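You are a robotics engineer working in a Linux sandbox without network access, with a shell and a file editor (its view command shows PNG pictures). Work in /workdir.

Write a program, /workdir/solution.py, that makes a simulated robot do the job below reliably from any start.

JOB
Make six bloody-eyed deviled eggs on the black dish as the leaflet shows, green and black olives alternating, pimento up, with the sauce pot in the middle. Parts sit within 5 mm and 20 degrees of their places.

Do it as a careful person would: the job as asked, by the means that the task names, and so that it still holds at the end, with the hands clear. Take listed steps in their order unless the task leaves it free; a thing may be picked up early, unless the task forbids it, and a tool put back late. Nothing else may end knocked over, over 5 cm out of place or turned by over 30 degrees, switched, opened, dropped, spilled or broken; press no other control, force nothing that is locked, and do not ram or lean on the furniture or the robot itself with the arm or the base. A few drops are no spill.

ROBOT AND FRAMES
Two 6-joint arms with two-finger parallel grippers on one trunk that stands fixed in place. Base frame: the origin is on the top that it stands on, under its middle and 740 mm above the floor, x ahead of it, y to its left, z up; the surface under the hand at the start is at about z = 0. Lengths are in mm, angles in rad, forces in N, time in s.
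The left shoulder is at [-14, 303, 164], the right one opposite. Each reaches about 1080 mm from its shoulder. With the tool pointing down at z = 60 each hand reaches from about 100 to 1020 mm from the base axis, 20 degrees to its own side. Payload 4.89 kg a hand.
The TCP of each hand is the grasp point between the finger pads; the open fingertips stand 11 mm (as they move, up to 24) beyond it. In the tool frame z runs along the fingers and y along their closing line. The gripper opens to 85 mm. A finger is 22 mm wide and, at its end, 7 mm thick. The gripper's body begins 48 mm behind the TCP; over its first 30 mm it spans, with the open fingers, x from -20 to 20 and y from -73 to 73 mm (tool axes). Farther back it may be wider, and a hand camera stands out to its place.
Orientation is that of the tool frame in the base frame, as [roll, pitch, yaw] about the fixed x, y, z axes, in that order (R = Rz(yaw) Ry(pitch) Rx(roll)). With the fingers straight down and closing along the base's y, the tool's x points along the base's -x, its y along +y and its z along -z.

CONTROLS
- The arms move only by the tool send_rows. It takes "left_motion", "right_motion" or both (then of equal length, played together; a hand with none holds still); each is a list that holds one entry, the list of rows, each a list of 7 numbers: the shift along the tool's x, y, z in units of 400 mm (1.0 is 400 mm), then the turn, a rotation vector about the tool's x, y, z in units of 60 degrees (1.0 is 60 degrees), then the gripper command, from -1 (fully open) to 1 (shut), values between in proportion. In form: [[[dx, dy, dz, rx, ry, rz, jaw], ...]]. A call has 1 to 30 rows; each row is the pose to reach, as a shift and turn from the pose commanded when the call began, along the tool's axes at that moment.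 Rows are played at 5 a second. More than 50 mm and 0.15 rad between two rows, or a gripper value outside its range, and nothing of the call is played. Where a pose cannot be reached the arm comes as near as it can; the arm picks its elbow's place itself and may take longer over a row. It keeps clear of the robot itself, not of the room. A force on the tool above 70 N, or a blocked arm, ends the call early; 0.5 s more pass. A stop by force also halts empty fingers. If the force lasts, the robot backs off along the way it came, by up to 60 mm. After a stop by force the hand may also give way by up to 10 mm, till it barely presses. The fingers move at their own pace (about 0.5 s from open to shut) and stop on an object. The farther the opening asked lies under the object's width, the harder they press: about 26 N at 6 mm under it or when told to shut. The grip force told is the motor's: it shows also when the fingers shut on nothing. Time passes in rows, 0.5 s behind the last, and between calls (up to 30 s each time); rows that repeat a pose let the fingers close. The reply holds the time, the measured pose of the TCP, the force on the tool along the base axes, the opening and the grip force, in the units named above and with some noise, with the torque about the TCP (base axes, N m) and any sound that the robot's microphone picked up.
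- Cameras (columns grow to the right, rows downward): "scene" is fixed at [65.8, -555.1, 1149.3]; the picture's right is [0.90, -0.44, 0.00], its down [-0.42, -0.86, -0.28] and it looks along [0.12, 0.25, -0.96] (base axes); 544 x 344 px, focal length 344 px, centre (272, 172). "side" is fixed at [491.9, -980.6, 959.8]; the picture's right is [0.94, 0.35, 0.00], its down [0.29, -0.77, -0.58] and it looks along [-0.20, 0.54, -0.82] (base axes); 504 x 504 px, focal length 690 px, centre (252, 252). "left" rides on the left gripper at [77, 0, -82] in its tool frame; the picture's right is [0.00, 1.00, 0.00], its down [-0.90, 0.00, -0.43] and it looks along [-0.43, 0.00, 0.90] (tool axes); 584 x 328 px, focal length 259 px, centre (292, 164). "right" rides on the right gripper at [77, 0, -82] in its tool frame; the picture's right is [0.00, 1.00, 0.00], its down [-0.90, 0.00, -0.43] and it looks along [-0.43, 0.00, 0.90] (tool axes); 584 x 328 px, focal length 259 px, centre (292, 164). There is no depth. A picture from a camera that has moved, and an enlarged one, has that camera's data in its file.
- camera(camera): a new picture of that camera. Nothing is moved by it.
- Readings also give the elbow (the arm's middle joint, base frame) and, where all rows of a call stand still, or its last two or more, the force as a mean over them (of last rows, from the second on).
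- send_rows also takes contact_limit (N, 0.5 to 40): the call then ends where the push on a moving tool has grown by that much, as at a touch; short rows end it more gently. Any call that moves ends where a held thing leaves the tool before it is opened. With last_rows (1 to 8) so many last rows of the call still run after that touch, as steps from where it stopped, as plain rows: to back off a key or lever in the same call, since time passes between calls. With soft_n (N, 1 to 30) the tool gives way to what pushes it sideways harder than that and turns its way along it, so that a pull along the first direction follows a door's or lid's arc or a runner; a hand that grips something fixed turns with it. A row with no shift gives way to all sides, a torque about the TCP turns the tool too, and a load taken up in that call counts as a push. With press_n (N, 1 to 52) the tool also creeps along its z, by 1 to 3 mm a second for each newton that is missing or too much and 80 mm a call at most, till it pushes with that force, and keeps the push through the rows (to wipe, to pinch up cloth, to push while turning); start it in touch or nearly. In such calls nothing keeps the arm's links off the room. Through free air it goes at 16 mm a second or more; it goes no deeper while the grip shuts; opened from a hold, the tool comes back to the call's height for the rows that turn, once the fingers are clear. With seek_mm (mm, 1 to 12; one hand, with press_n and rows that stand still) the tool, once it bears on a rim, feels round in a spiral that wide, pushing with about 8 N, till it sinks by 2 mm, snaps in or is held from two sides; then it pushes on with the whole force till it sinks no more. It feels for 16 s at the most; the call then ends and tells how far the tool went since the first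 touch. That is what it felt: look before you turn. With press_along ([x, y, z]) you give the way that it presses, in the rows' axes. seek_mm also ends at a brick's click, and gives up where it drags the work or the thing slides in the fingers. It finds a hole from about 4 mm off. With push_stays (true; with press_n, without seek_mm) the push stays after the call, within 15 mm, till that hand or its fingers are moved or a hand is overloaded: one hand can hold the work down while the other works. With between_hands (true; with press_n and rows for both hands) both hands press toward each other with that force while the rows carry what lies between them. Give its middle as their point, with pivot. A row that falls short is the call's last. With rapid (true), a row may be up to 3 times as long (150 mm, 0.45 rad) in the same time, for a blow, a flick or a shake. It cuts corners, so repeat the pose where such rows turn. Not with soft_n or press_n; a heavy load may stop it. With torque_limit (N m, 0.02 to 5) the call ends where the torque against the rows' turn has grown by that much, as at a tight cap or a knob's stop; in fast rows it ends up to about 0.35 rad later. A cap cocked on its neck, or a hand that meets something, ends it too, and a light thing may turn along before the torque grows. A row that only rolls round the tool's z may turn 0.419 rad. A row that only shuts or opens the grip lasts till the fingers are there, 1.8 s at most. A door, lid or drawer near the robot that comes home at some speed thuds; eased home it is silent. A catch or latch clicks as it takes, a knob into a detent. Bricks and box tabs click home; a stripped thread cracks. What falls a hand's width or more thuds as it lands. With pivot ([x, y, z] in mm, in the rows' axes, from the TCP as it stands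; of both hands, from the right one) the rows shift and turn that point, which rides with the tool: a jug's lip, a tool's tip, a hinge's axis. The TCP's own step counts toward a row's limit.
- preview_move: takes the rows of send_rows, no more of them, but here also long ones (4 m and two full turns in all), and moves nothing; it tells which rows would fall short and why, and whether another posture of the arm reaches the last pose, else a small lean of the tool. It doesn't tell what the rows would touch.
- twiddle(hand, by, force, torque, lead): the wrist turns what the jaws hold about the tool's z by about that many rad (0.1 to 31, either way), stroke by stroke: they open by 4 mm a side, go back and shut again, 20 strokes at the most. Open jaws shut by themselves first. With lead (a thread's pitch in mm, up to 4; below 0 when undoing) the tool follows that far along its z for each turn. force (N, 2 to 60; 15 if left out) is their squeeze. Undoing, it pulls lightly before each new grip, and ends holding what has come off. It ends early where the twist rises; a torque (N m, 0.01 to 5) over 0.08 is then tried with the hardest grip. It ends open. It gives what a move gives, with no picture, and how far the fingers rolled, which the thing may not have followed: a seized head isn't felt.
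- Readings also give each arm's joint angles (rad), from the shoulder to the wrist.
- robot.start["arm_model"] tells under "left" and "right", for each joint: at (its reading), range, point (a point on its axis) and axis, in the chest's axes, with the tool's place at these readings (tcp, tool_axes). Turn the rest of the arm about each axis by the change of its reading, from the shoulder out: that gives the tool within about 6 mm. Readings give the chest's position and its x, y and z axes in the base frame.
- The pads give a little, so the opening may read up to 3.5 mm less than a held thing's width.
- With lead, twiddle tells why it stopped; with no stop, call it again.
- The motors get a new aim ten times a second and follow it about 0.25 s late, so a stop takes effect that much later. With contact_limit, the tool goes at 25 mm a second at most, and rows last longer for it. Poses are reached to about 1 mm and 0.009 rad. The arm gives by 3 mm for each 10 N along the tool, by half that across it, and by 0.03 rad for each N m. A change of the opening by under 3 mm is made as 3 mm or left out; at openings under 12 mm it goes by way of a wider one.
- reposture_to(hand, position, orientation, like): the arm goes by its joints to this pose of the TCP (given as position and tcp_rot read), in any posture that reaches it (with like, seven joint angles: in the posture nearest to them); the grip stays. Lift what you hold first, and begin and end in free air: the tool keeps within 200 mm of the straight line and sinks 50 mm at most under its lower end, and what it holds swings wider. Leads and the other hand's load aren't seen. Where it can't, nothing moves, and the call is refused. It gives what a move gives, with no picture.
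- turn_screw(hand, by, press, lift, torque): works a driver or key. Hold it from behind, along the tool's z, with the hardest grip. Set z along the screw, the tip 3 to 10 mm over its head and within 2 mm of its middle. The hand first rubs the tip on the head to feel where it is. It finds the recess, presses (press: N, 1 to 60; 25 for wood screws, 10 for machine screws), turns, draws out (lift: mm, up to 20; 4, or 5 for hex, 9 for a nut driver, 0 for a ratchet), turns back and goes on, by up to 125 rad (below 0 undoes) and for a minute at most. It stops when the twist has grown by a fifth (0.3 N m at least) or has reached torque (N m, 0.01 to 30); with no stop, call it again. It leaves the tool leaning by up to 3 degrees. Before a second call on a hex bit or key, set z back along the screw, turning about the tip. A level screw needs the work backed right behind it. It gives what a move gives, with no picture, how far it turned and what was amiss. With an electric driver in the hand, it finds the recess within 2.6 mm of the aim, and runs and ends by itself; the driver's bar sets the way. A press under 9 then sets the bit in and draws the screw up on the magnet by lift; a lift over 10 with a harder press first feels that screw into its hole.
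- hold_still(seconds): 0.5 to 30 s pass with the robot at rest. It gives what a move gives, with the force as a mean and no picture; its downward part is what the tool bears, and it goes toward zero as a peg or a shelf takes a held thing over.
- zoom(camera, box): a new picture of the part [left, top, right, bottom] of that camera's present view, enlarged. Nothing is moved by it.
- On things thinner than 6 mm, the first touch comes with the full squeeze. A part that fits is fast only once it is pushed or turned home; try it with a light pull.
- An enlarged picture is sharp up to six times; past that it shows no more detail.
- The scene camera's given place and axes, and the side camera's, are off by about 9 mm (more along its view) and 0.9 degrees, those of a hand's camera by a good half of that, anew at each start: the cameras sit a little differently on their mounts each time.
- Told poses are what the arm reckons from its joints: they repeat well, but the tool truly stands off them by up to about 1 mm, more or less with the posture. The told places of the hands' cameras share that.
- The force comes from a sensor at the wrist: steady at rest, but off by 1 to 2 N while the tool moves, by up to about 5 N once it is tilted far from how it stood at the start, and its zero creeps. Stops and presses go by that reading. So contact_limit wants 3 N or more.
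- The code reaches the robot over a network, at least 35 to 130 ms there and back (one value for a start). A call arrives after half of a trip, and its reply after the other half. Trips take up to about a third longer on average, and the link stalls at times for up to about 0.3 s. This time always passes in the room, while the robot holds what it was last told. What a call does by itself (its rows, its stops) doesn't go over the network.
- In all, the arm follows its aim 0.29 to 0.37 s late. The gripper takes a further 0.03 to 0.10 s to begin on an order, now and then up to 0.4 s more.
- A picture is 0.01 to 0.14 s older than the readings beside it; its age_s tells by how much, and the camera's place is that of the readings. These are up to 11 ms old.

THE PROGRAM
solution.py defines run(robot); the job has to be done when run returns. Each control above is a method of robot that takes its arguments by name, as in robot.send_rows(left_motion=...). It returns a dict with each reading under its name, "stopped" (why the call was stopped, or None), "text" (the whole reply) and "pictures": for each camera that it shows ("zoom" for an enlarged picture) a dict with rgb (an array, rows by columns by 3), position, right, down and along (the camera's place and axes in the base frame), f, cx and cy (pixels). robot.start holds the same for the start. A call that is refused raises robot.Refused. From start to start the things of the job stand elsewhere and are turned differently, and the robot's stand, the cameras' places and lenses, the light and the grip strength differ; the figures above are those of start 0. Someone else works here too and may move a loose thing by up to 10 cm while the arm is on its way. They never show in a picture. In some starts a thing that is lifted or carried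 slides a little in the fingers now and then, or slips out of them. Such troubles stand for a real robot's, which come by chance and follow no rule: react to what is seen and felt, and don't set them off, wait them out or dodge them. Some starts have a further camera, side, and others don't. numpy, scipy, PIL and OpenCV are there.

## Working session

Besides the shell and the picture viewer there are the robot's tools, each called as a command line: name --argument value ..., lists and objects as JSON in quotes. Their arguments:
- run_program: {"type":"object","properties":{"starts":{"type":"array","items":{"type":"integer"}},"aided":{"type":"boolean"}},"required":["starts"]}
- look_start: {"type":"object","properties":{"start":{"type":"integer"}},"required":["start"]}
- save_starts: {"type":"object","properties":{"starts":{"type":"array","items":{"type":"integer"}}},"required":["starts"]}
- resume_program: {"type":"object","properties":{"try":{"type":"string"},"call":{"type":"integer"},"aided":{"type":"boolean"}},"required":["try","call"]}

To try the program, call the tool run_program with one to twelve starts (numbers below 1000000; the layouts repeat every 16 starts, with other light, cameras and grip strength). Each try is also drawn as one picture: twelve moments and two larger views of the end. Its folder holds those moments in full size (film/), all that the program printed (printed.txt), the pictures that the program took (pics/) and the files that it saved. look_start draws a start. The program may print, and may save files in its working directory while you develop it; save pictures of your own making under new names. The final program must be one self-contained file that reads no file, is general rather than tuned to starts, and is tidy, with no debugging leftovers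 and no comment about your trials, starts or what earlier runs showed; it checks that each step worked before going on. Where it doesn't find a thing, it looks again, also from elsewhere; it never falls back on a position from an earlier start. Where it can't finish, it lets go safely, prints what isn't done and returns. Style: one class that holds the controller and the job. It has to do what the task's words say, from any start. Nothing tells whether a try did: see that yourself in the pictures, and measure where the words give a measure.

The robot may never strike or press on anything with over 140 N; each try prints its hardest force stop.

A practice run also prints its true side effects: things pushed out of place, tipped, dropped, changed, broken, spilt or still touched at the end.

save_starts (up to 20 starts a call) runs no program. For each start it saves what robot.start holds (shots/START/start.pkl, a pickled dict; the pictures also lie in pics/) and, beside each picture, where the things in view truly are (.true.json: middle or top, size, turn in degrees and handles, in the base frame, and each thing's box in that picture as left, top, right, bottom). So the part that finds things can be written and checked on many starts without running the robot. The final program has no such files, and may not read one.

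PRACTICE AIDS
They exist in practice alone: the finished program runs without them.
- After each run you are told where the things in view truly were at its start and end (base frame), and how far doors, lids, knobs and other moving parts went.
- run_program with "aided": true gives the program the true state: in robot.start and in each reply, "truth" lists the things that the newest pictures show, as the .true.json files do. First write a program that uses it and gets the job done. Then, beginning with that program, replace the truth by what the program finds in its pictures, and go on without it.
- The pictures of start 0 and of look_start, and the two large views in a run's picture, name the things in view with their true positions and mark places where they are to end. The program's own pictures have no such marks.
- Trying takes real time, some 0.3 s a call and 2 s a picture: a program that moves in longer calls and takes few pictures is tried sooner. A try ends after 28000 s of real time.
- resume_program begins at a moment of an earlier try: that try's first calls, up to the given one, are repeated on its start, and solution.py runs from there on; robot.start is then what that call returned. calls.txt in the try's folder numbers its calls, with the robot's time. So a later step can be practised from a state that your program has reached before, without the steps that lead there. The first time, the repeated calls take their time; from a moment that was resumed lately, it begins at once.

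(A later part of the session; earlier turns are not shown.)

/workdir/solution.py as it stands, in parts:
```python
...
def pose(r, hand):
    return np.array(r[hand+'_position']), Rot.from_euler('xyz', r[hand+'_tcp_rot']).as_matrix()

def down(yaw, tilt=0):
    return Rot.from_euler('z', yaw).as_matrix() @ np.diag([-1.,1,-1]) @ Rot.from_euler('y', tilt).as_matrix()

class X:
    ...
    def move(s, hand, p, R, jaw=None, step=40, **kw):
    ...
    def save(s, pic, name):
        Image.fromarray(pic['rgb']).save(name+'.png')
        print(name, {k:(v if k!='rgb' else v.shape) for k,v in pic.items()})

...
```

run_program --starts '[11]'

```text
start 11: the program ran to its end; ended at 6 s after 11 calls; force stops 0; side effects: none; picture: runs/003_start11/film.png
truly, at the start (base frame, mm): deviled egg dish middle [321.0, -403.0, 8.0], turned 175.0 degrees; dyed egg half middle [268.0, -107.0, 19.0], turned -154.0 degrees; yolk ball middle [229.0, -576.0, 15.0], turned -95.0 degrees; green olive middle [334.0, -591.0, 11.0], turned -95.0 degrees; dyed egg half middle [370.0, -228.0, 19.0], turned 7.0 degrees; yolk ball middle [224.0, -638.0, 15.0], turned -95.0 degrees; black olive middle [330.0, -647.0, 11.0], turned -95.0 degrees; dyed egg half middle [161.0, -210.0, 10.0], turned 16.0 degrees; yolk ball middle [219.0, -700.0, 15.0], turned -95.0 degrees; green olive middle [371.0, -706.0, 11.0], turned -95.0 degrees; dyed egg half middle [352.0, -144.0, 19.0], turned 135.0 degrees; yolk ball middle [287.0, -581.0, 15.0], turned -95.0 degrees; black olive middle [325.0, -702.0, 11.0], turned -95.0 degrees; dyed egg half middle [449.0, -100.0, 19.0], turned -21.0 degrees; yolk ball middle [282.0, -643.0, 15.0], turned -95.0 degrees; green olive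 middle [375.0, -650.0, 11.0], turned -95.0 degrees
truly, at the end (base frame, mm): deviled egg dish middle [321.0, -403.0, 8.0], turned 175.0 degrees; dyed egg half middle [268.0, -107.0, 19.0], turned -154.0 degrees; yolk ball middle [229.0, -576.0, 15.0], turned -95.0 degrees; green olive middle [334.0, -591.0, 11.0], turned -95.0 degrees; dyed egg half middle [370.0, -228.0, 19.0], turned 7.0 degrees; yolk ball middle [224.0, -638.0, 15.0], turned -95.0 degrees; black olive middle [330.0, -647.0, 11.0], turned -95.0 degrees; dyed egg half middle [161.0, -210.0, 10.0], turned 16.0 degrees; yolk ball middle [219.0, -700.0, 15.0], turned -95.0 degrees; green olive middle [371.0, -706.0, 11.0], turned -95.0 degrees; dyed egg half middle [352.0, -144.0, 19.0], turned 135.0 degrees; yolk ball middle [287.0, -581.0, 15.0], turned -95.0 degrees; black olive middle [325.0, -702.0, 11.0], turned -95.0 degrees; dyed egg half middle [449.0, -100.0, 19.0], turned -21.0 degrees; yolk ball middle [282.0, -643.0, 15.0], turned -95.0 degrees; green olive middle [375.0, -650.0, 11.0], turned -95.0 degrees
ng: 85.1
right_grasp_force: 0.0
right_joint angles: [-0.588, -0.442, 0.0, 1.908, 1.468, 1.571, -0.588]
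right_elbow: [-86.9, -313.0, 547.9]
left joints allow a turn about the tool's z of: [3.142, -2.967]
chest position: [-0.1, -0.0, 164.0]
chest axes: [[1.0, 0.0001, 0.0], [-0.0001, 1.0, 0.0], [0.0, 0.0, 1.0]]
move right [ 430 -360  260] err [0.2 0.4 0.3] [-0.0036  0.     -0.0006] None [] 4.1 0.75
taken
a {'position': array([ 353.7, -358.9,  341.6]), 'right': array([-0.0014,  1.    , -0.0023]), 'down': array([0.9024, 0.0022, 0.4309]), 'along': array([ 0.4309, -0.0014, -0.9024]), 'f': 259.0, 'cx': 292.0, 'cy': 164.0, 'age_s': 0.019, 'rgb': (328, 584, 3)}
move right [ 440 -360  230] err [-0.5 -0.5 -0.1] [-0.0006  0.004   0.0004] None [] 5.3 0.68
b {'position': array([ 345.4, -360. ,  289.8]), 'right': array([-0.0018,  1.    ,  0.0012]), 'down': array([7.693e-01, 5.000e-04, 6.389e-01]), 'along': array([ 0.6389,  0.0021, -0.7693]), 'f': 259.0, 'cx': 292.0, 'cy': 164.0, 'age_s': 0.041, 'rgb': (328, 584, 3)}
z0 {'position': array([ 345.7, -360. ,  290.1]), 'right': array([-0.0019,  1.    ,  0.0016]), 'down': array([7.684e-01, 4.000e-04, 6.400e-01]), 'along': array([ 0.64  ,  0.0026, -0.7684]), 'f': 566.3, 'cx': 438.5, 'cy': 139.9, 'age_s': 0.025, 'rgb': (328, 584, 3)}
z1 {'position': array([ 345.7, -360. ,  290.2]), 'right': array([-0.0019,  1.    ,  0.0017]), 'down': array([7.683e-01, 3.000e-04, 6.402e-01]), 'along': array([ 0.6402,  0.0026, -0.7683]), 'f': 566.3, 'cx': 132.4, 'cy': 139.9, 'age_s': 0.019, 'rgb': (328, 584, 3)}
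z2 {'position': array([ 345.7, -360. ,  290.2]), 'right': array([-0.0018,  1.    ,  0.0016]), 'down': array([7.682e-01, 3.000e-04, 6.402e-01]), 'along': array([ 0.6402,  0.0025, -0.7682]), 'f': 573.9, 'cx': 440.5, 'cy': -35.5, 'age_s': 0.033, 'rgb': (328, 584, 3)}
z3 {'position': array([ 345.7, -360. ,  290.2]), 'right': array([-0.0018,  1.    ,  0.0016]), 'down': array([7.682e-01, 3.000e-04, 6.402e-01]), 'along': array([ 0.6402,  0.0024, -0.7682]), 'f': 573.9, 'cx': 130.2, 'cy': -35.5, 'age_s': 0.037, 'rgb': (328, 584, 3)}
2.22 times; it has an f, cx and cy of its own
{'stopped': None, 'text': "right hand would fall short: row 2, 3 (row 2: the arm would meet the robot's body; short by 291.0 mm and 0.0 rad; no clear posture reaches the last pose from here)", 'right hand would fall short': "row 2, 3 (row 2: the arm would meet the robot's body; short by 291.0 mm and 0.0 rad; no clear posture reaches the last pose from here)", 'pictures': {}}
```

```bash
cd /workdir; ls -R runs/003_start11 | head -60; cat runs/003_start11/calls.txt | cut -c1-300; head -20 runs/003_start11/printed.txt
```

```text
runs/003_start11:
a.png
b.png
calls.txt
film
film.png
pics
printed.txt
solution.py
z0.png
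z1.png
z2.png
z3.png
z_scene.png

runs/003_start11/film:
00_0s.png
01_0s.png
02_0s.png
03_5s.png
04_5s.png
05_5s.png
06_5s.png
07_5s.png
08_5s.png
09_6s.png
10_6s.png
11_6s.png

runs/003_start11/pics:
000_left.json
000_left.png
000_right.json
000_right.png
000_scene.json
000_scene.png
000_side.json
000_side.png
001_zoom.json
001_zoom.png
004_right.json
004_right.png
007_right.json
007_right.png
008_zoom.json
008_zoom.png
009_zoom.json
009_zoom.png
010_zoom.json
010_zoom.png
011_zoom.json
011_zoom.png
1 0.1 s zoom
2 2.6 s send_rows
3 4.1 s send_rows
4 4.1 s camera
5 5.3 s send_rows
6 5.4 s camera
7 5.5 s zoom
8 5.7 s zoom
9 5.9 s zoom
10 6.0 s zoom
11 6.2 s preview_move
z_scene {'position': array([  75.5, -954.1,  816.1]), 'right': array([ 0.9183, -0.3959,  0.    ]), 'down': array([-0.3226, -0.7482, -0.5797]), 'along': array([ 0.2295,  0.5323, -0.8148]), 'f': 770.3, 'cx': 76.2, 'cy': 295.8, 'age_s': 0.049, 'rgb': (344, 544, 3)}
move left [400 250 350] err [-0.9  0.2  0. ] [-0.0056 -0.004  -0.0006] None [] 2.6 1.43
time: 2.6
left_position: [399.1, 250.2, 350.0]
left_tcp_rot: [-3.136, 0.004, 3.141]
left_ft_force: [0.1, -0.2, 0.1]
left_moment: [0.03, 0.0, 0.0]
left_opening: 85.1
left_grasp_force: 0.0
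left_joint angles: [0.099, -0.33, 0.0, 1.834, 1.508, 1.567, 0.099]
left_elbow: [-77.1, 427.1, 566.2]
right_position: [391.3, -479.6, 346.7]
right_tcp_rot: [-3.141, 0.001, -3.142]
right_ft_force: [-0.1, 0.1, 0.1]
right_moment: [-0.02, -0.02, 0.0]
right_opening: 85.1
right_grasp_force: 0.0
right_joint angles: [-0.588, -0.442, 0.0, 1.908, 1.468, 1.571, -0.588]
right_elbow: [-86.9, -313.0, 547.9]
left joints allow a turn about the tool's z of: [3.142, -2.967]
```

View /workdir/runs/003_start11/film.png

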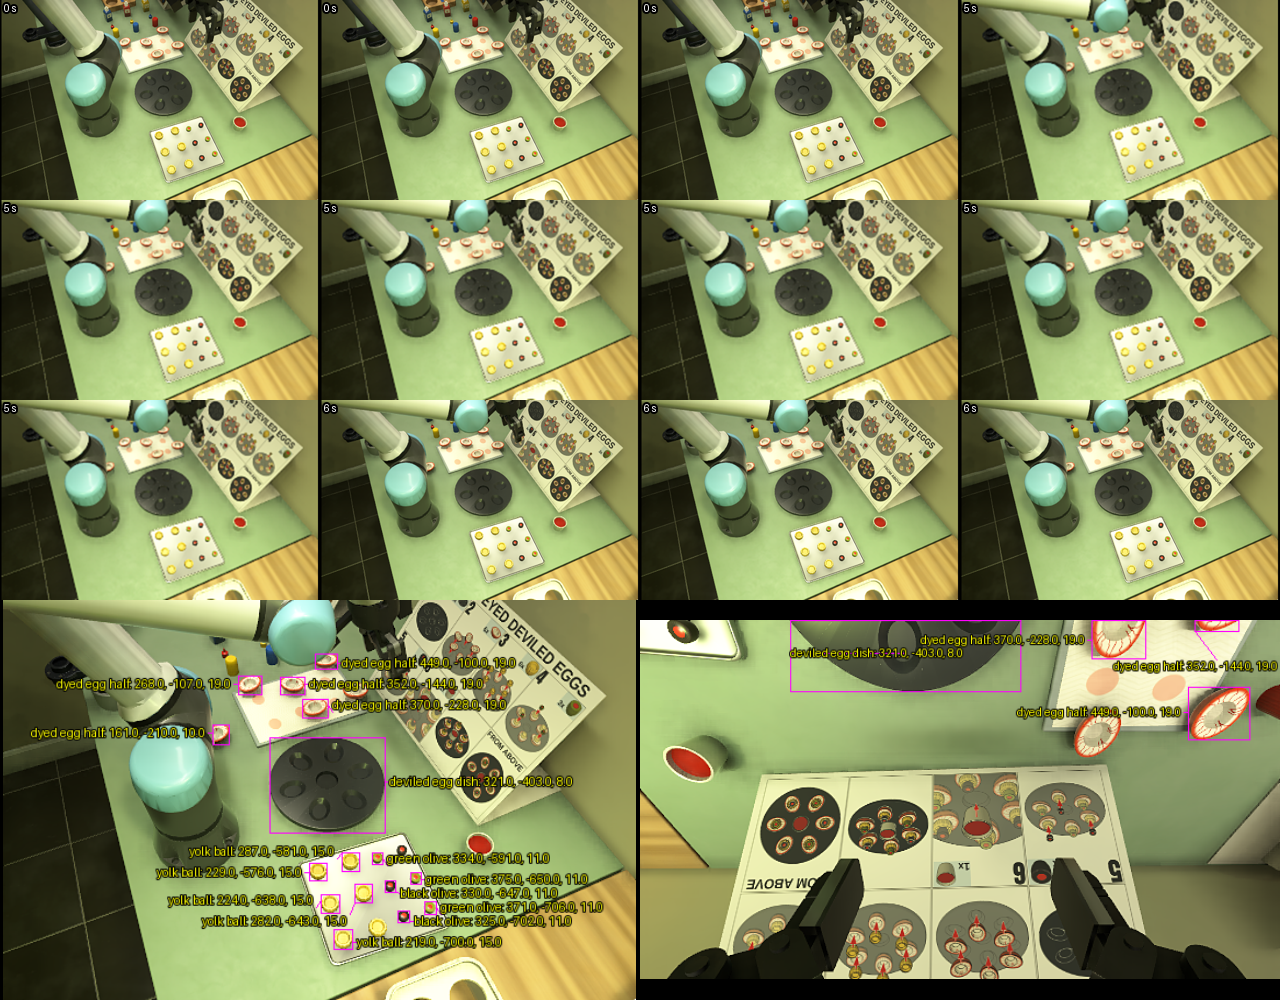

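```bash
cd /workdir; python3 - <<'EOF'
s=open('solution.py').read()
s=s[:s.index('def run')]
s+='''
def proj(pic,p):
    d=np.array(p)-pic['position']; z=d@pic['along']
    return pic['cx']+pic['f']*(d@pic['right'])/z, pic['cy']+pic['f']*(d@pic['down'])/z

def run(robot):
    x = X(robot)
    x.move('left',[400,300,350],down(0))
    x.move('right',[470,-360,330],down(0,-0.5))
    pic=robot.camera(camera='right')['pictures']['right']; x.save(pic,'b')
    i=0
    for v in (40,115,190):
      for u in (130,250,370):
        r=robot.zoom(camera='right', box=[u,v,u+140,v+79]); x.save(r['pictures']['zoom'],'L%d'%i); i+=1
    def shot(name,p,Rm,targets,w=98):
        x.move('right',p,Rm)
        robot.hold_still(seconds=0.5)
        pic=robot.camera(camera='right')['pictures']['right']; x.save(pic,name)
        for k,t in enumerate(targets):
            u,v=proj(pic,t); h=w*328/584
            u=min(max(u,w/2),584-w/2); v=min(max(v,h/2),328-h/2)
            r=robot.zoom(camera='right', box=[u-w/2,v-h/2,u+w/2,v+h/2]); x.save(r['pictures']['zoom'],name+'_%d'%k)
    shot('dish',[350,-403,150],down(0,0.2),[[321,-403,10]],w=400)
    shot('egg',[370,-170,110],down(0,0.2),[[370,-228,29],[352,-144,29],[449,-100,29],[455,-250,20]],w=150)
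    shot('tray',[330,-640,110],down(0,0.2),[[287,-581,20],[334,-591,15],[330,-647,15]],w=110)
    shot('pot',[480,-680,120],down(0,0.0),[[490,-660,20]],w=200)
    shot('side',[300,-640,60],down(0,-0.7),[[330,-647,15],[287,-581,20],[490,-660,20]],w=150)
    shot('side2',[320,-200,70],down(0,-0.7),[[370,-228,20],[352,-144,20],[455,-250,20]],w=200)
    shot('side3',[300,-403,70],down(0,-0.7),[[321,-403,10],[390,-403,10]],w=200)
'''
open('solution.py','w').write(s)
EOF
```

```text
(no output)
```

run_program --starts '[11]'

```text
start 11: the program ran to its end; ended at 29 s after 50 calls; force stops 0; side effects: none; picture: runs/004_start11/film.png
truly, at the start (base frame, mm): deviled egg dish middle [321.0, -403.0, 8.0], turned 175.0 degrees; dyed egg half middle [268.0, -107.0, 19.0], turned -154.0 degrees; yolk ball middle [229.0, -576.0, 15.0], turned -95.0 degrees; green olive middle [334.0, -591.0, 11.0], turned -95.0 degrees; dyed egg half middle [370.0, -228.0, 19.0], turned 7.0 degrees; yolk ball middle [224.0, -638.0, 15.0], turned -95.0 degrees; black olive middle [330.0, -647.0, 11.0], turned -95.0 degrees; dyed egg half middle [161.0, -210.0, 10.0], turned 16.0 degrees; yolk ball middle [219.0, -700.0, 15.0], turned -95.0 degrees; green olive middle [371.0, -706.0, 11.0], turned -95.0 degrees; dyed egg half middle [352.0, -144.0, 19.0], turned 135.0 degrees; yolk ball middle [287.0, -581.0, 15.0], turned -95.0 degrees; black olive middle [325.0, -702.0, 11.0], turned -95.0 degrees; dyed egg half middle [449.0, -100.0, 19.0], turned -21.0 degrees; yolk ball middle [282.0, -643.0, 15.0], turned -95.0 degrees; green olive middle [375.0, -650.0, 11.0], turned -95.0 degrees
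truly, at the end (base frame, mm): deviled egg dish middle [321.0, -403.0, 8.0], turned 175.0 degrees; dyed egg half middle [268.0, -107.0, 19.0], turned -154.0 degrees; yolk ball middle [229.0, -576.0, 15.0], turned -95.0 degrees; green olive middle [334.0, -591.0, 11.0], turned -95.0 degrees; dyed egg half middle [370.0, -228.0, 19.0], turned 7.0 degrees; yolk ball middle [224.0, -638.0, 15.0], turned -95.0 degrees; black olive middle [330.0, -647.0, 11.0], turned -95.0 degrees; dyed egg half middle [161.0, -210.0, 10.0], turned 16.0 degrees; yolk ball middle [219.0, -700.0, 15.0], turned -95.0 degrees; green olive middle [371.0, -706.0, 11.0], turned -95.0 degrees; dyed egg half middle [352.0, -144.0, 19.0], turned 135.0 degrees; yolk ball middle [287.0, -581.0, 15.0], turned -95.0 degrees; black olive middle [325.0, -702.0, 11.0], turned -95.0 degrees; dyed egg half middle [449.0, -100.0, 19.0], turned -21.0 degrees; yolk ball middle [282.0, -643.0, 15.0], turned -95.0 degrees; green olive middle [375.0, -650.0, 11.0], turned -95.0 degrees
-0.0016,  1.    ,  0.0026]), 'down': array([ 0.4752, -0.0015,  0.8799]), 'along': array([ 0.8799,  0.0027, -0.4751]), 'f': 1007.6, 'cx': -335.6, 'cy': 378.6, 'age_s': 0.022, 'rgb': (328, 584, 3)}
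side_2 {'position': array([ 209.2, -643.6,   86.1]), 'right': array([-0.0016,  1.    ,  0.0026]), 'down': array([ 0.4752, -0.0016,  0.8799]), 'along': array([ 0.8799,  0.0026, -0.4751]), 'f': 1007.6, 'cx': 353.5, 'cy': -108.6, 'age_s': 0.013, 'rgb': (328, 584, 3)}
move right [ 320 -200   70] err [  -1.  -444.1   -4.2] [0.0029 0.07   0.0006] None [] 25.2 0.56
side2 {'position': array([ 209.2, -643.6,   86.1]), 'right': array([-0.0016,  1.    ,  0.0025]), 'down': array([ 0.4752, -0.0015,  0.8799]), 'along': array([ 0.8799,  0.0026, -0.4751]), 'f': 259.0, 'cx': 292.0, 'cy': 164.0, 'age_s': 0.033, 'rgb': (328, 584, 3)}
side2_0 {'position': array([ 209.2, -643.6,   86.1]), 'right': array([-0.0015,  1.    ,  0.0025]), 'down': array([ 0.4752, -0.0015,  0.8799]), 'along': array([ 0.8799,  0.0026, -0.4751]), 'f': 756.2, 'cx': -268.6, 'cy': 87.4, 'age_s': 0.037, 'rgb': (328, 584, 3)}
side2_1 {'position': array([ 209.2, -643.6,   86.1]), 'right': array([-0.0016,  1.    ,  0.0026]), 'down': array([ 0.4752, -0.0015,  0.8799]), 'along': array([ 0.8799,  0.0026, -0.4751]), 'f': 756.2, 'cx': -268.6, 'cy': 121.2, 'age_s': 0.041, 'rgb': (328, 584, 3)}
side2_2 {'position': array([ 209.2, -643.6,   86.1]), 'right': array([-0.0016,  1.    ,  0.0025]), 'down': array([ 0.4752, -0.0015,  0.8799]), 'along': array([ 0.8799,  0.0026, -0.4751]), 'f': 756.2, 'cx': -268.6, 'cy': -12.5, 'age_s': 0.032, 'rgb': (328, 584, 3)}
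move right [ 300 -403   70] err [  19.  -241.1   -4.2] [0.0029 0.07   0.0006] None [] 27.9 0.59
side3 {'position': array([ 209.2, -643.6,   86.1]), 'right': array([-0.0016,  1.    ,  0.0025]), 'down': array([ 0.4752, -0.0015,  0.8799]), 'along': array([ 0.8799,  0.0026, -0.4751]), 'f': 259.0, 'cx': 292.0, 'cy': 164.0, 'age_s': 0.041, 'rgb': (328, 584, 3)}
side3_0 {'position': array([ 209.2, -643.6,   86.1]), 'right': array([-0.0016,  1.    ,  0.0026]), 'down': array([ 0.4752, -0.0015,  0.8799]), 'along': array([ 0.8799,  0.0026, -0.4751]), 'f': 755.7, 'cx': -268.1, 'cy': 243.4, 'age_s': 0.036, 'rgb': (328, 584, 3)}
side3_1 {'position': array([ 209.2, -643.6,   86.1]), 'right': array([-0.0016,  1.    ,  0.0025]), 'down': array([ 0.4752, -0.0015,  0.8799]), 'along': array([ 0.8799,  0.0026, -0.4751]), 'f': 755.7, 'cx': -268.1, 'cy': 92.2, 'age_s': 0.017, 'rgb': (328, 584, 3)}
```

```bash
cd /workdir; grep ^move runs/004_start11/printed.txt; cat > sheet.py <<'EOF'
import sys
from PIL import Image, ImageDraw
def sheet(out, files, cols=3, rot=0, scale=1):
    ims=[Image.open(f).convert('RGB') for f in files]
    if rot: ims=[i.rotate(rot,expand=True) for i in ims]
    if scale!=1: ims=[i.resize((int(i.width*scale),int(i.height*scale)),Image.LANCZOS) for i in ims]
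    w=max(i.width for i in ims); h=max(i.height for i in ims)
    rows=(len(ims)+cols-1)//cols
    W=Image.new('RGB',(w*cols,h*rows))
    d=ImageDraw.Draw(W)
    for k,i in enumerate(ims):
        W.paste(i,((k%cols)*w,(k//cols)*h)); d.text(((k%cols)*w+2,(k//cols)*h+2),files[k].split('/')[-1],fill=(255,255,0))
    W.save(out)
if __name__=='__main__':
    sheet(sys.argv[1], sys.argv[5:], int(sys.argv[2]), int(sys.argv[3]), float(sys.argv[4]))
EOF
R=runs/004_start11; python3 sheet.py view/a.png 3 180 1 $R/L8.png $R/L7.png $R/L6.png $R/L5.png $R/L4.png $R/L3.png $R/L2.png $R/L1.png $R/L0.png;  python3 sheet.py view/b.png 3 0 1 $R/dish.png $R/dish_0.png $R/egg.png $R/egg_?.png $R/tray*.png $R/pot_0.png $R/side.png $R/side_?.png
```

```text
move left [400 300 350] err [-0.5  0.  -0.3] [-0.0056 -0.004  -0.0006] None [] 2.7 1.79
move right [ 470 -360  330] err [0.2 0.2 0.2] [-0.0032  0.004  -0.0001] None [] 4.3 0.97
move right [ 350 -403  150] err [ 0.3  0.4 -0.4] [ 0.0084 -0.004  -0.0001] None [] 7.9 1.7
move right [ 370 -170  110] err [-0.3 -0.1 -1.3] [-0.0084 -0.001   0.0001] None [] 11.1 1.81
move right [ 330 -640  110] err [ 0.4  0.3 -1.6] [ 0.0035 -0.001  -0.0023] None [] 16.1 1.76
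move right [ 480 -680  120] err [ 0.7  0.1 -0.3] [-0.0016  0.007   0.0036] None [] 19.4 0.75
move right [ 300 -640   60] err [19.  -4.2  5.8] [ 0.0005  0.066  -0.0012] None [] 22.6 1.03
move right [ 320 -200   70] err [  -1.  -444.1   -4.2] [0.0029 0.07   0.0006] None [] 25.2 0.56
move right [ 300 -403   70] err [  19.  -241.1   -4.2] [0.0029 0.07   0.0006] None [] 27.9 0.59
```

View /workdir/view/a.png

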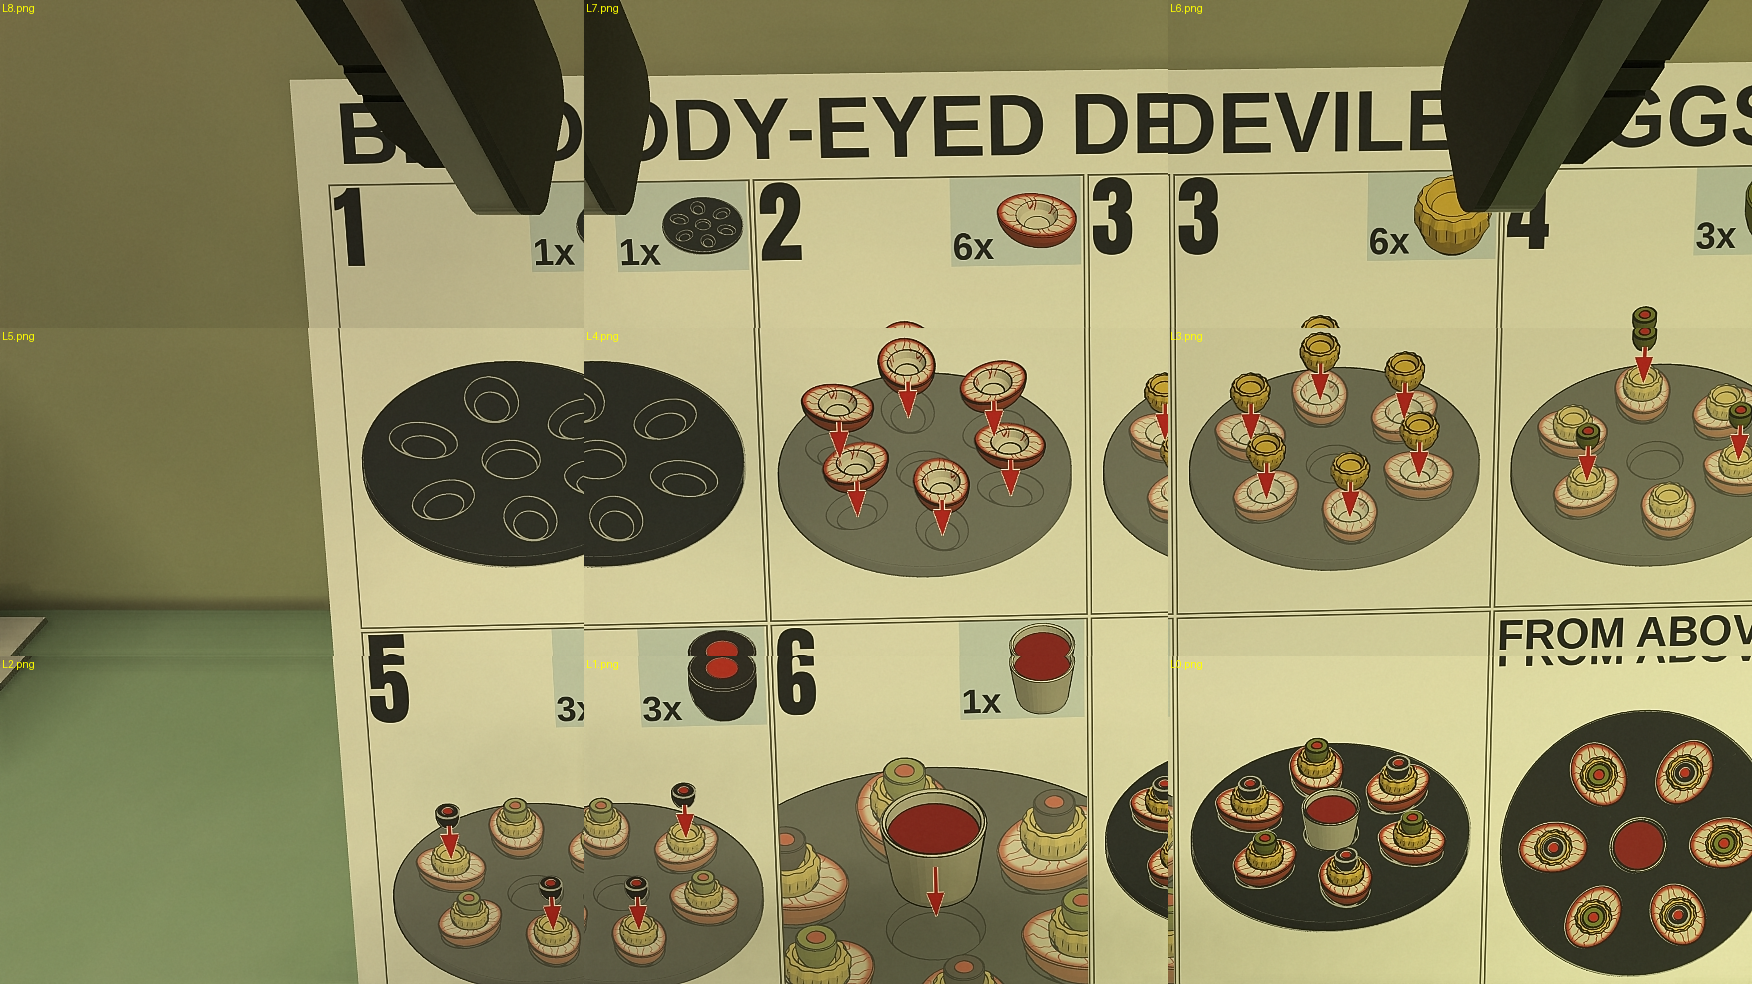

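View /workdir/view/b.png

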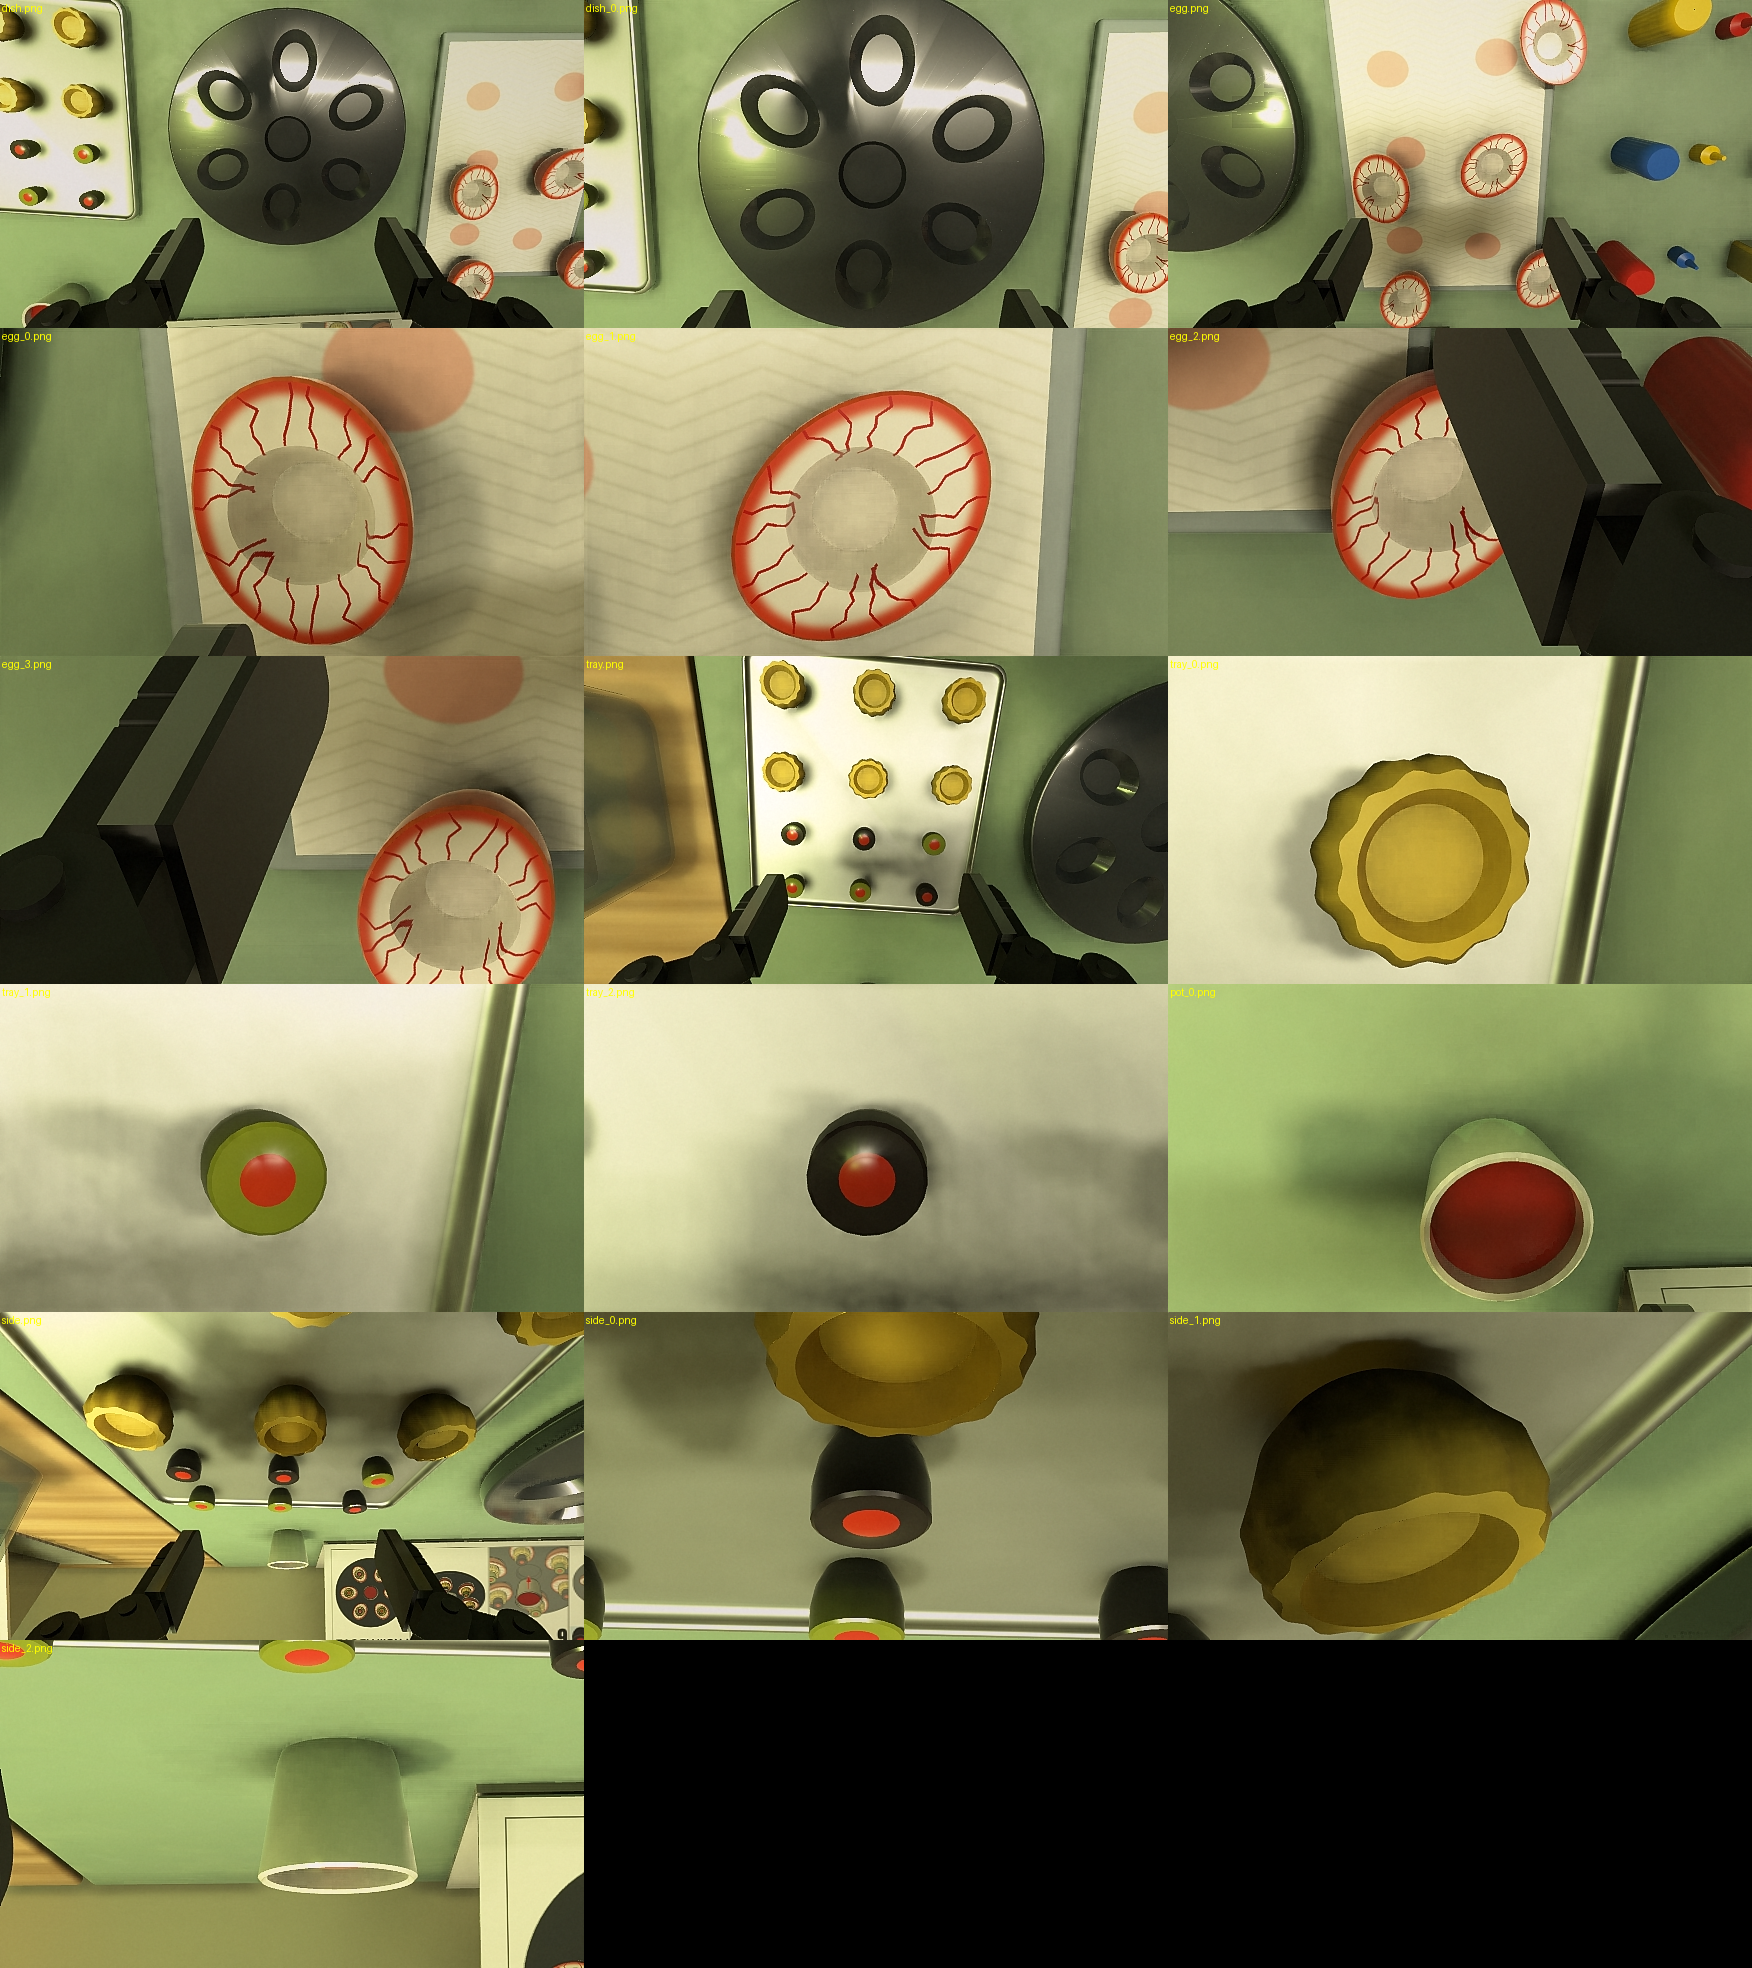

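```bash
cd /workdir; python3 sheet.py view/a.png 4 0 0.9 shots/{1,2,3,4,5,6,7,8,9,10,12,15}/pics/000_side.png
```

```text
(no output)
```

View /workdir/view/a.png

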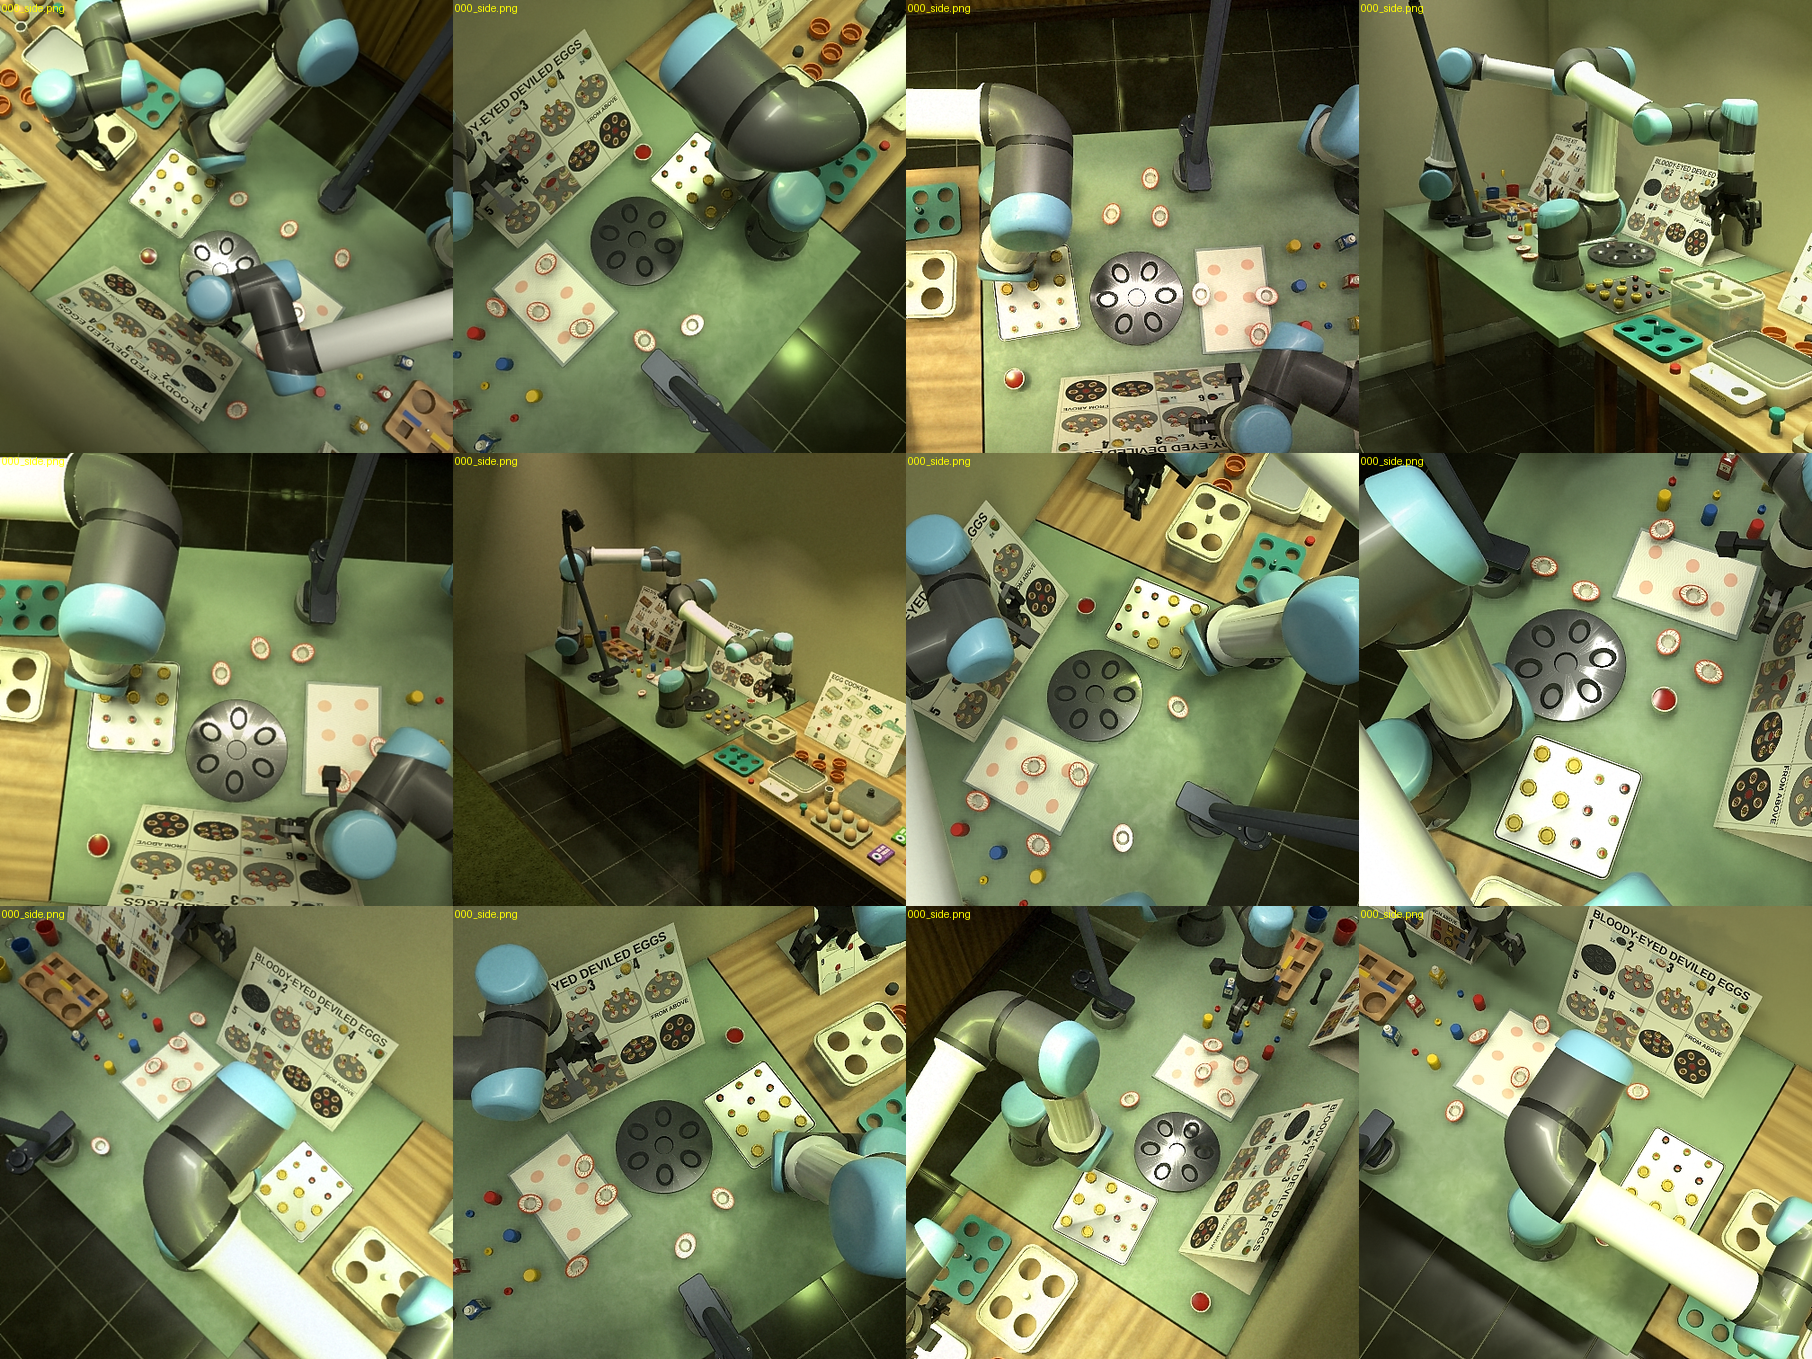

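```bash
cd /workdir; cat > kin.py <<'EOF'
import numpy as np
from scipy.spatial.transform import Rotation as Rot
BASE=np.array([60.,-420.,164.]); L1,L2,D4,D5,D6=425.,392.,134.,100.,242.
Z=np.array([0,0,1.])
def down(yaw, tilt=0):
    return Rot.from_euler('z', yaw).as_matrix() @ np.diag([-1.,1,-1]) @ Rot.from_euler('y', tilt).as_matrix()
def ik(p,R):
    x,z=R[:,0],R[:,2]
    W=np.asarray(p)-D6*z-BASE; r=np.hypot(W[0],W[1])
    if r<D4+1: return None
    q1=np.arctan2(W[1],W[0])-np.arcsin(D4/r)
    u=np.array([np.cos(q1),np.sin(q1),0]); v=np.array([-u[1],u[0],0])
    d=np.cross(z,v); d/=np.linalg.norm(d)
    P=W-D5*d; a,b=P@u,P[2]
    c=(a*a+b*b-L1*L1-L2*L2)/(2*L1*L2)
    if abs(c)>1: return None
    q4=np.arccos(c); q2=np.arctan2(a,b)-np.arctan2(L2*np.sin(q4),L1+L2*c)
    q5=q2+q4+np.pi/2-np.arctan2(d@u,d[2])
    q6=np.arccos(z@v); q7=np.arctan2(x@np.cross(z,-d),-x@d)
    return np.array([q1,q2,0,q4,q5,q6,q7])
if __name__=='__main__':
    import pickle
    for s in range(0,16,3):
        d=pickle.load(open(f'shots/{s}/start.pkl','rb'))
        print(np.round(ik(d['right_position'],Rot.from_euler('xyz',d['right_tcp_rot']).as_matrix())-d['right_joint angles'],3))
    print(np.round(ik([319,-644.2,65.8],down(0,-0.634)),3))
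EOF
python3 kin.py
python3 - <<'EOF'
s=open('solution.py').read()
s=s[:s.index('def proj')]
s+='''
import re, json
def run(robot):
    x = X(robot)
    x.move('left',[400,300,350],down(0))
    x.move('right',[430,-420,200],down(0,0))
    p0,R0=pose(x.r,'right')
    out=[]
    for z in (20,):
      for tilt in (0,10,20,30,40,-10,-20,-30):
        for yaw in range(-180,180,30):
            if tilt<0: 
                if abs(yaw)<90: continue
            elif tilt>0 and abs(yaw)>90: continue
            R=down(np.radians(yaw),np.radians(tilt))
            w=Rot.from_matrix(R0.T@R).as_rotvec()
            if yaw==-180: continue
            rs=list(range(370,89,-10))
            rows=[[*(R0.T@(np.array([60+r,-420,z])-p0)/400),*(w/(np.pi/3)),-0.2] for r in rs]
            rows=[[float(a) for a in r] for r in rows]
            t=time.time()
            r=robot.preview_move(right_motion=[rows])
            m=re.search(r'\\(row (\\d+)',r['text'])
            rr=rs[int(m.group(1))-1] if m else None
            print(z,tilt,yaw,rr,round(time.time()-t,1),r['text'][r['text'].find('('):][:200])
            out.append((z,tilt,yaw,rr,r['text']))
    json.dump(out,open('probe.json','w'))
    print('.'*3000)
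'''
open('solution.py','w').write(s)
EOF
```

```text
[-0.001 -0.001  0.     0.001  0.003 -0.    -0.001]
[-0.001 -0.001  0.    -0.     0.002 -0.     0.   ]
[-0.001 -0.     0.     0.     0.001 -0.    -0.   ]
[ 0.001  0.     0.    -0.     0.001 -0.     0.002]
[-0.    -0.     0.    -0.     0.    -0.     0.001]
[ 0.001 -0.     0.    -0.001 -0.002 -0.    -0.002]
[-1.655 -0.337  0.     2.772  2.374  0.939 -1.675]
```

run_program --starts '[11]'

```text
start 11: the program ran to its end; ended at 7 s after 59 calls; force stops 0; side effects: none; picture: runs/005_start11/film.png
truly, at the start (base frame, mm): deviled egg dish middle [321.0, -403.0, 8.0], turned 175.0 degrees; dyed egg half middle [268.0, -107.0, 19.0], turned -154.0 degrees; yolk ball middle [229.0, -576.0, 15.0], turned -95.0 degrees; green olive middle [334.0, -591.0, 11.0], turned -95.0 degrees; dyed egg half middle [370.0, -228.0, 19.0], turned 7.0 degrees; yolk ball middle [224.0, -638.0, 15.0], turned -95.0 degrees; black olive middle [330.0, -647.0, 11.0], turned -95.0 degrees; dyed egg half middle [161.0, -210.0, 10.0], turned 16.0 degrees; yolk ball middle [219.0, -700.0, 15.0], turned -95.0 degrees; green olive middle [371.0, -706.0, 11.0], turned -95.0 degrees; dyed egg half middle [352.0, -144.0, 19.0], turned 135.0 degrees; yolk ball middle [287.0, -581.0, 15.0], turned -95.0 degrees; black olive middle [325.0, -702.0, 11.0], turned -95.0 degrees; dyed egg half middle [449.0, -100.0, 19.0], turned -21.0 degrees; yolk ball middle [282.0, -643.0, 15.0], turned -95.0 degrees; green olive middle [375.0, -650.0, 11.0], turned -95.0 degrees
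truly, at the end (base frame, mm): deviled egg dish middle [321.0, -403.0, 8.0], turned 175.0 degrees; dyed egg half middle [268.0, -107.0, 19.0], turned -154.0 degrees; yolk ball middle [229.0, -576.0, 15.0], turned -95.0 degrees; green olive middle [334.0, -591.0, 11.0], turned -95.0 degrees; dyed egg half middle [370.0, -228.0, 19.0], turned 7.0 degrees; yolk ball middle [224.0, -638.0, 15.0], turned -95.0 degrees; black olive middle [330.0, -647.0, 11.0], turned -95.0 degrees; dyed egg half middle [161.0, -210.0, 10.0], turned 16.0 degrees; yolk ball middle [219.0, -700.0, 15.0], turned -95.0 degrees; green olive middle [371.0, -706.0, 11.0], turned -95.0 degrees; dyed egg half middle [352.0, -144.0, 19.0], turned 135.0 degrees; yolk ball middle [287.0, -581.0, 15.0], turned -95.0 degrees; black olive middle [325.0, -702.0, 11.0], turned -95.0 degrees; dyed egg half middle [449.0, -100.0, 19.0], turned -21.0 degrees; yolk ball middle [282.0, -643.0, 15.0], turned -95.0 degrees; green olive middle [375.0, -650.0, 11.0], turned -95.0 degrees
...........................................................................................................................................................................................................................................................................................................................................................................................................................................................................................................................................................................................................................................................................................................................................................................................................................................................................................................................................................................................................................................................................................................................................................................................................................................................................................................................................................................................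........................................................................................................................................................................................................................................................................................................................................................................................................................................................................................................................................................................................................................................................................................................................................................................................................................................................................................................................................................................................................................................................................................................................................................................................................
```

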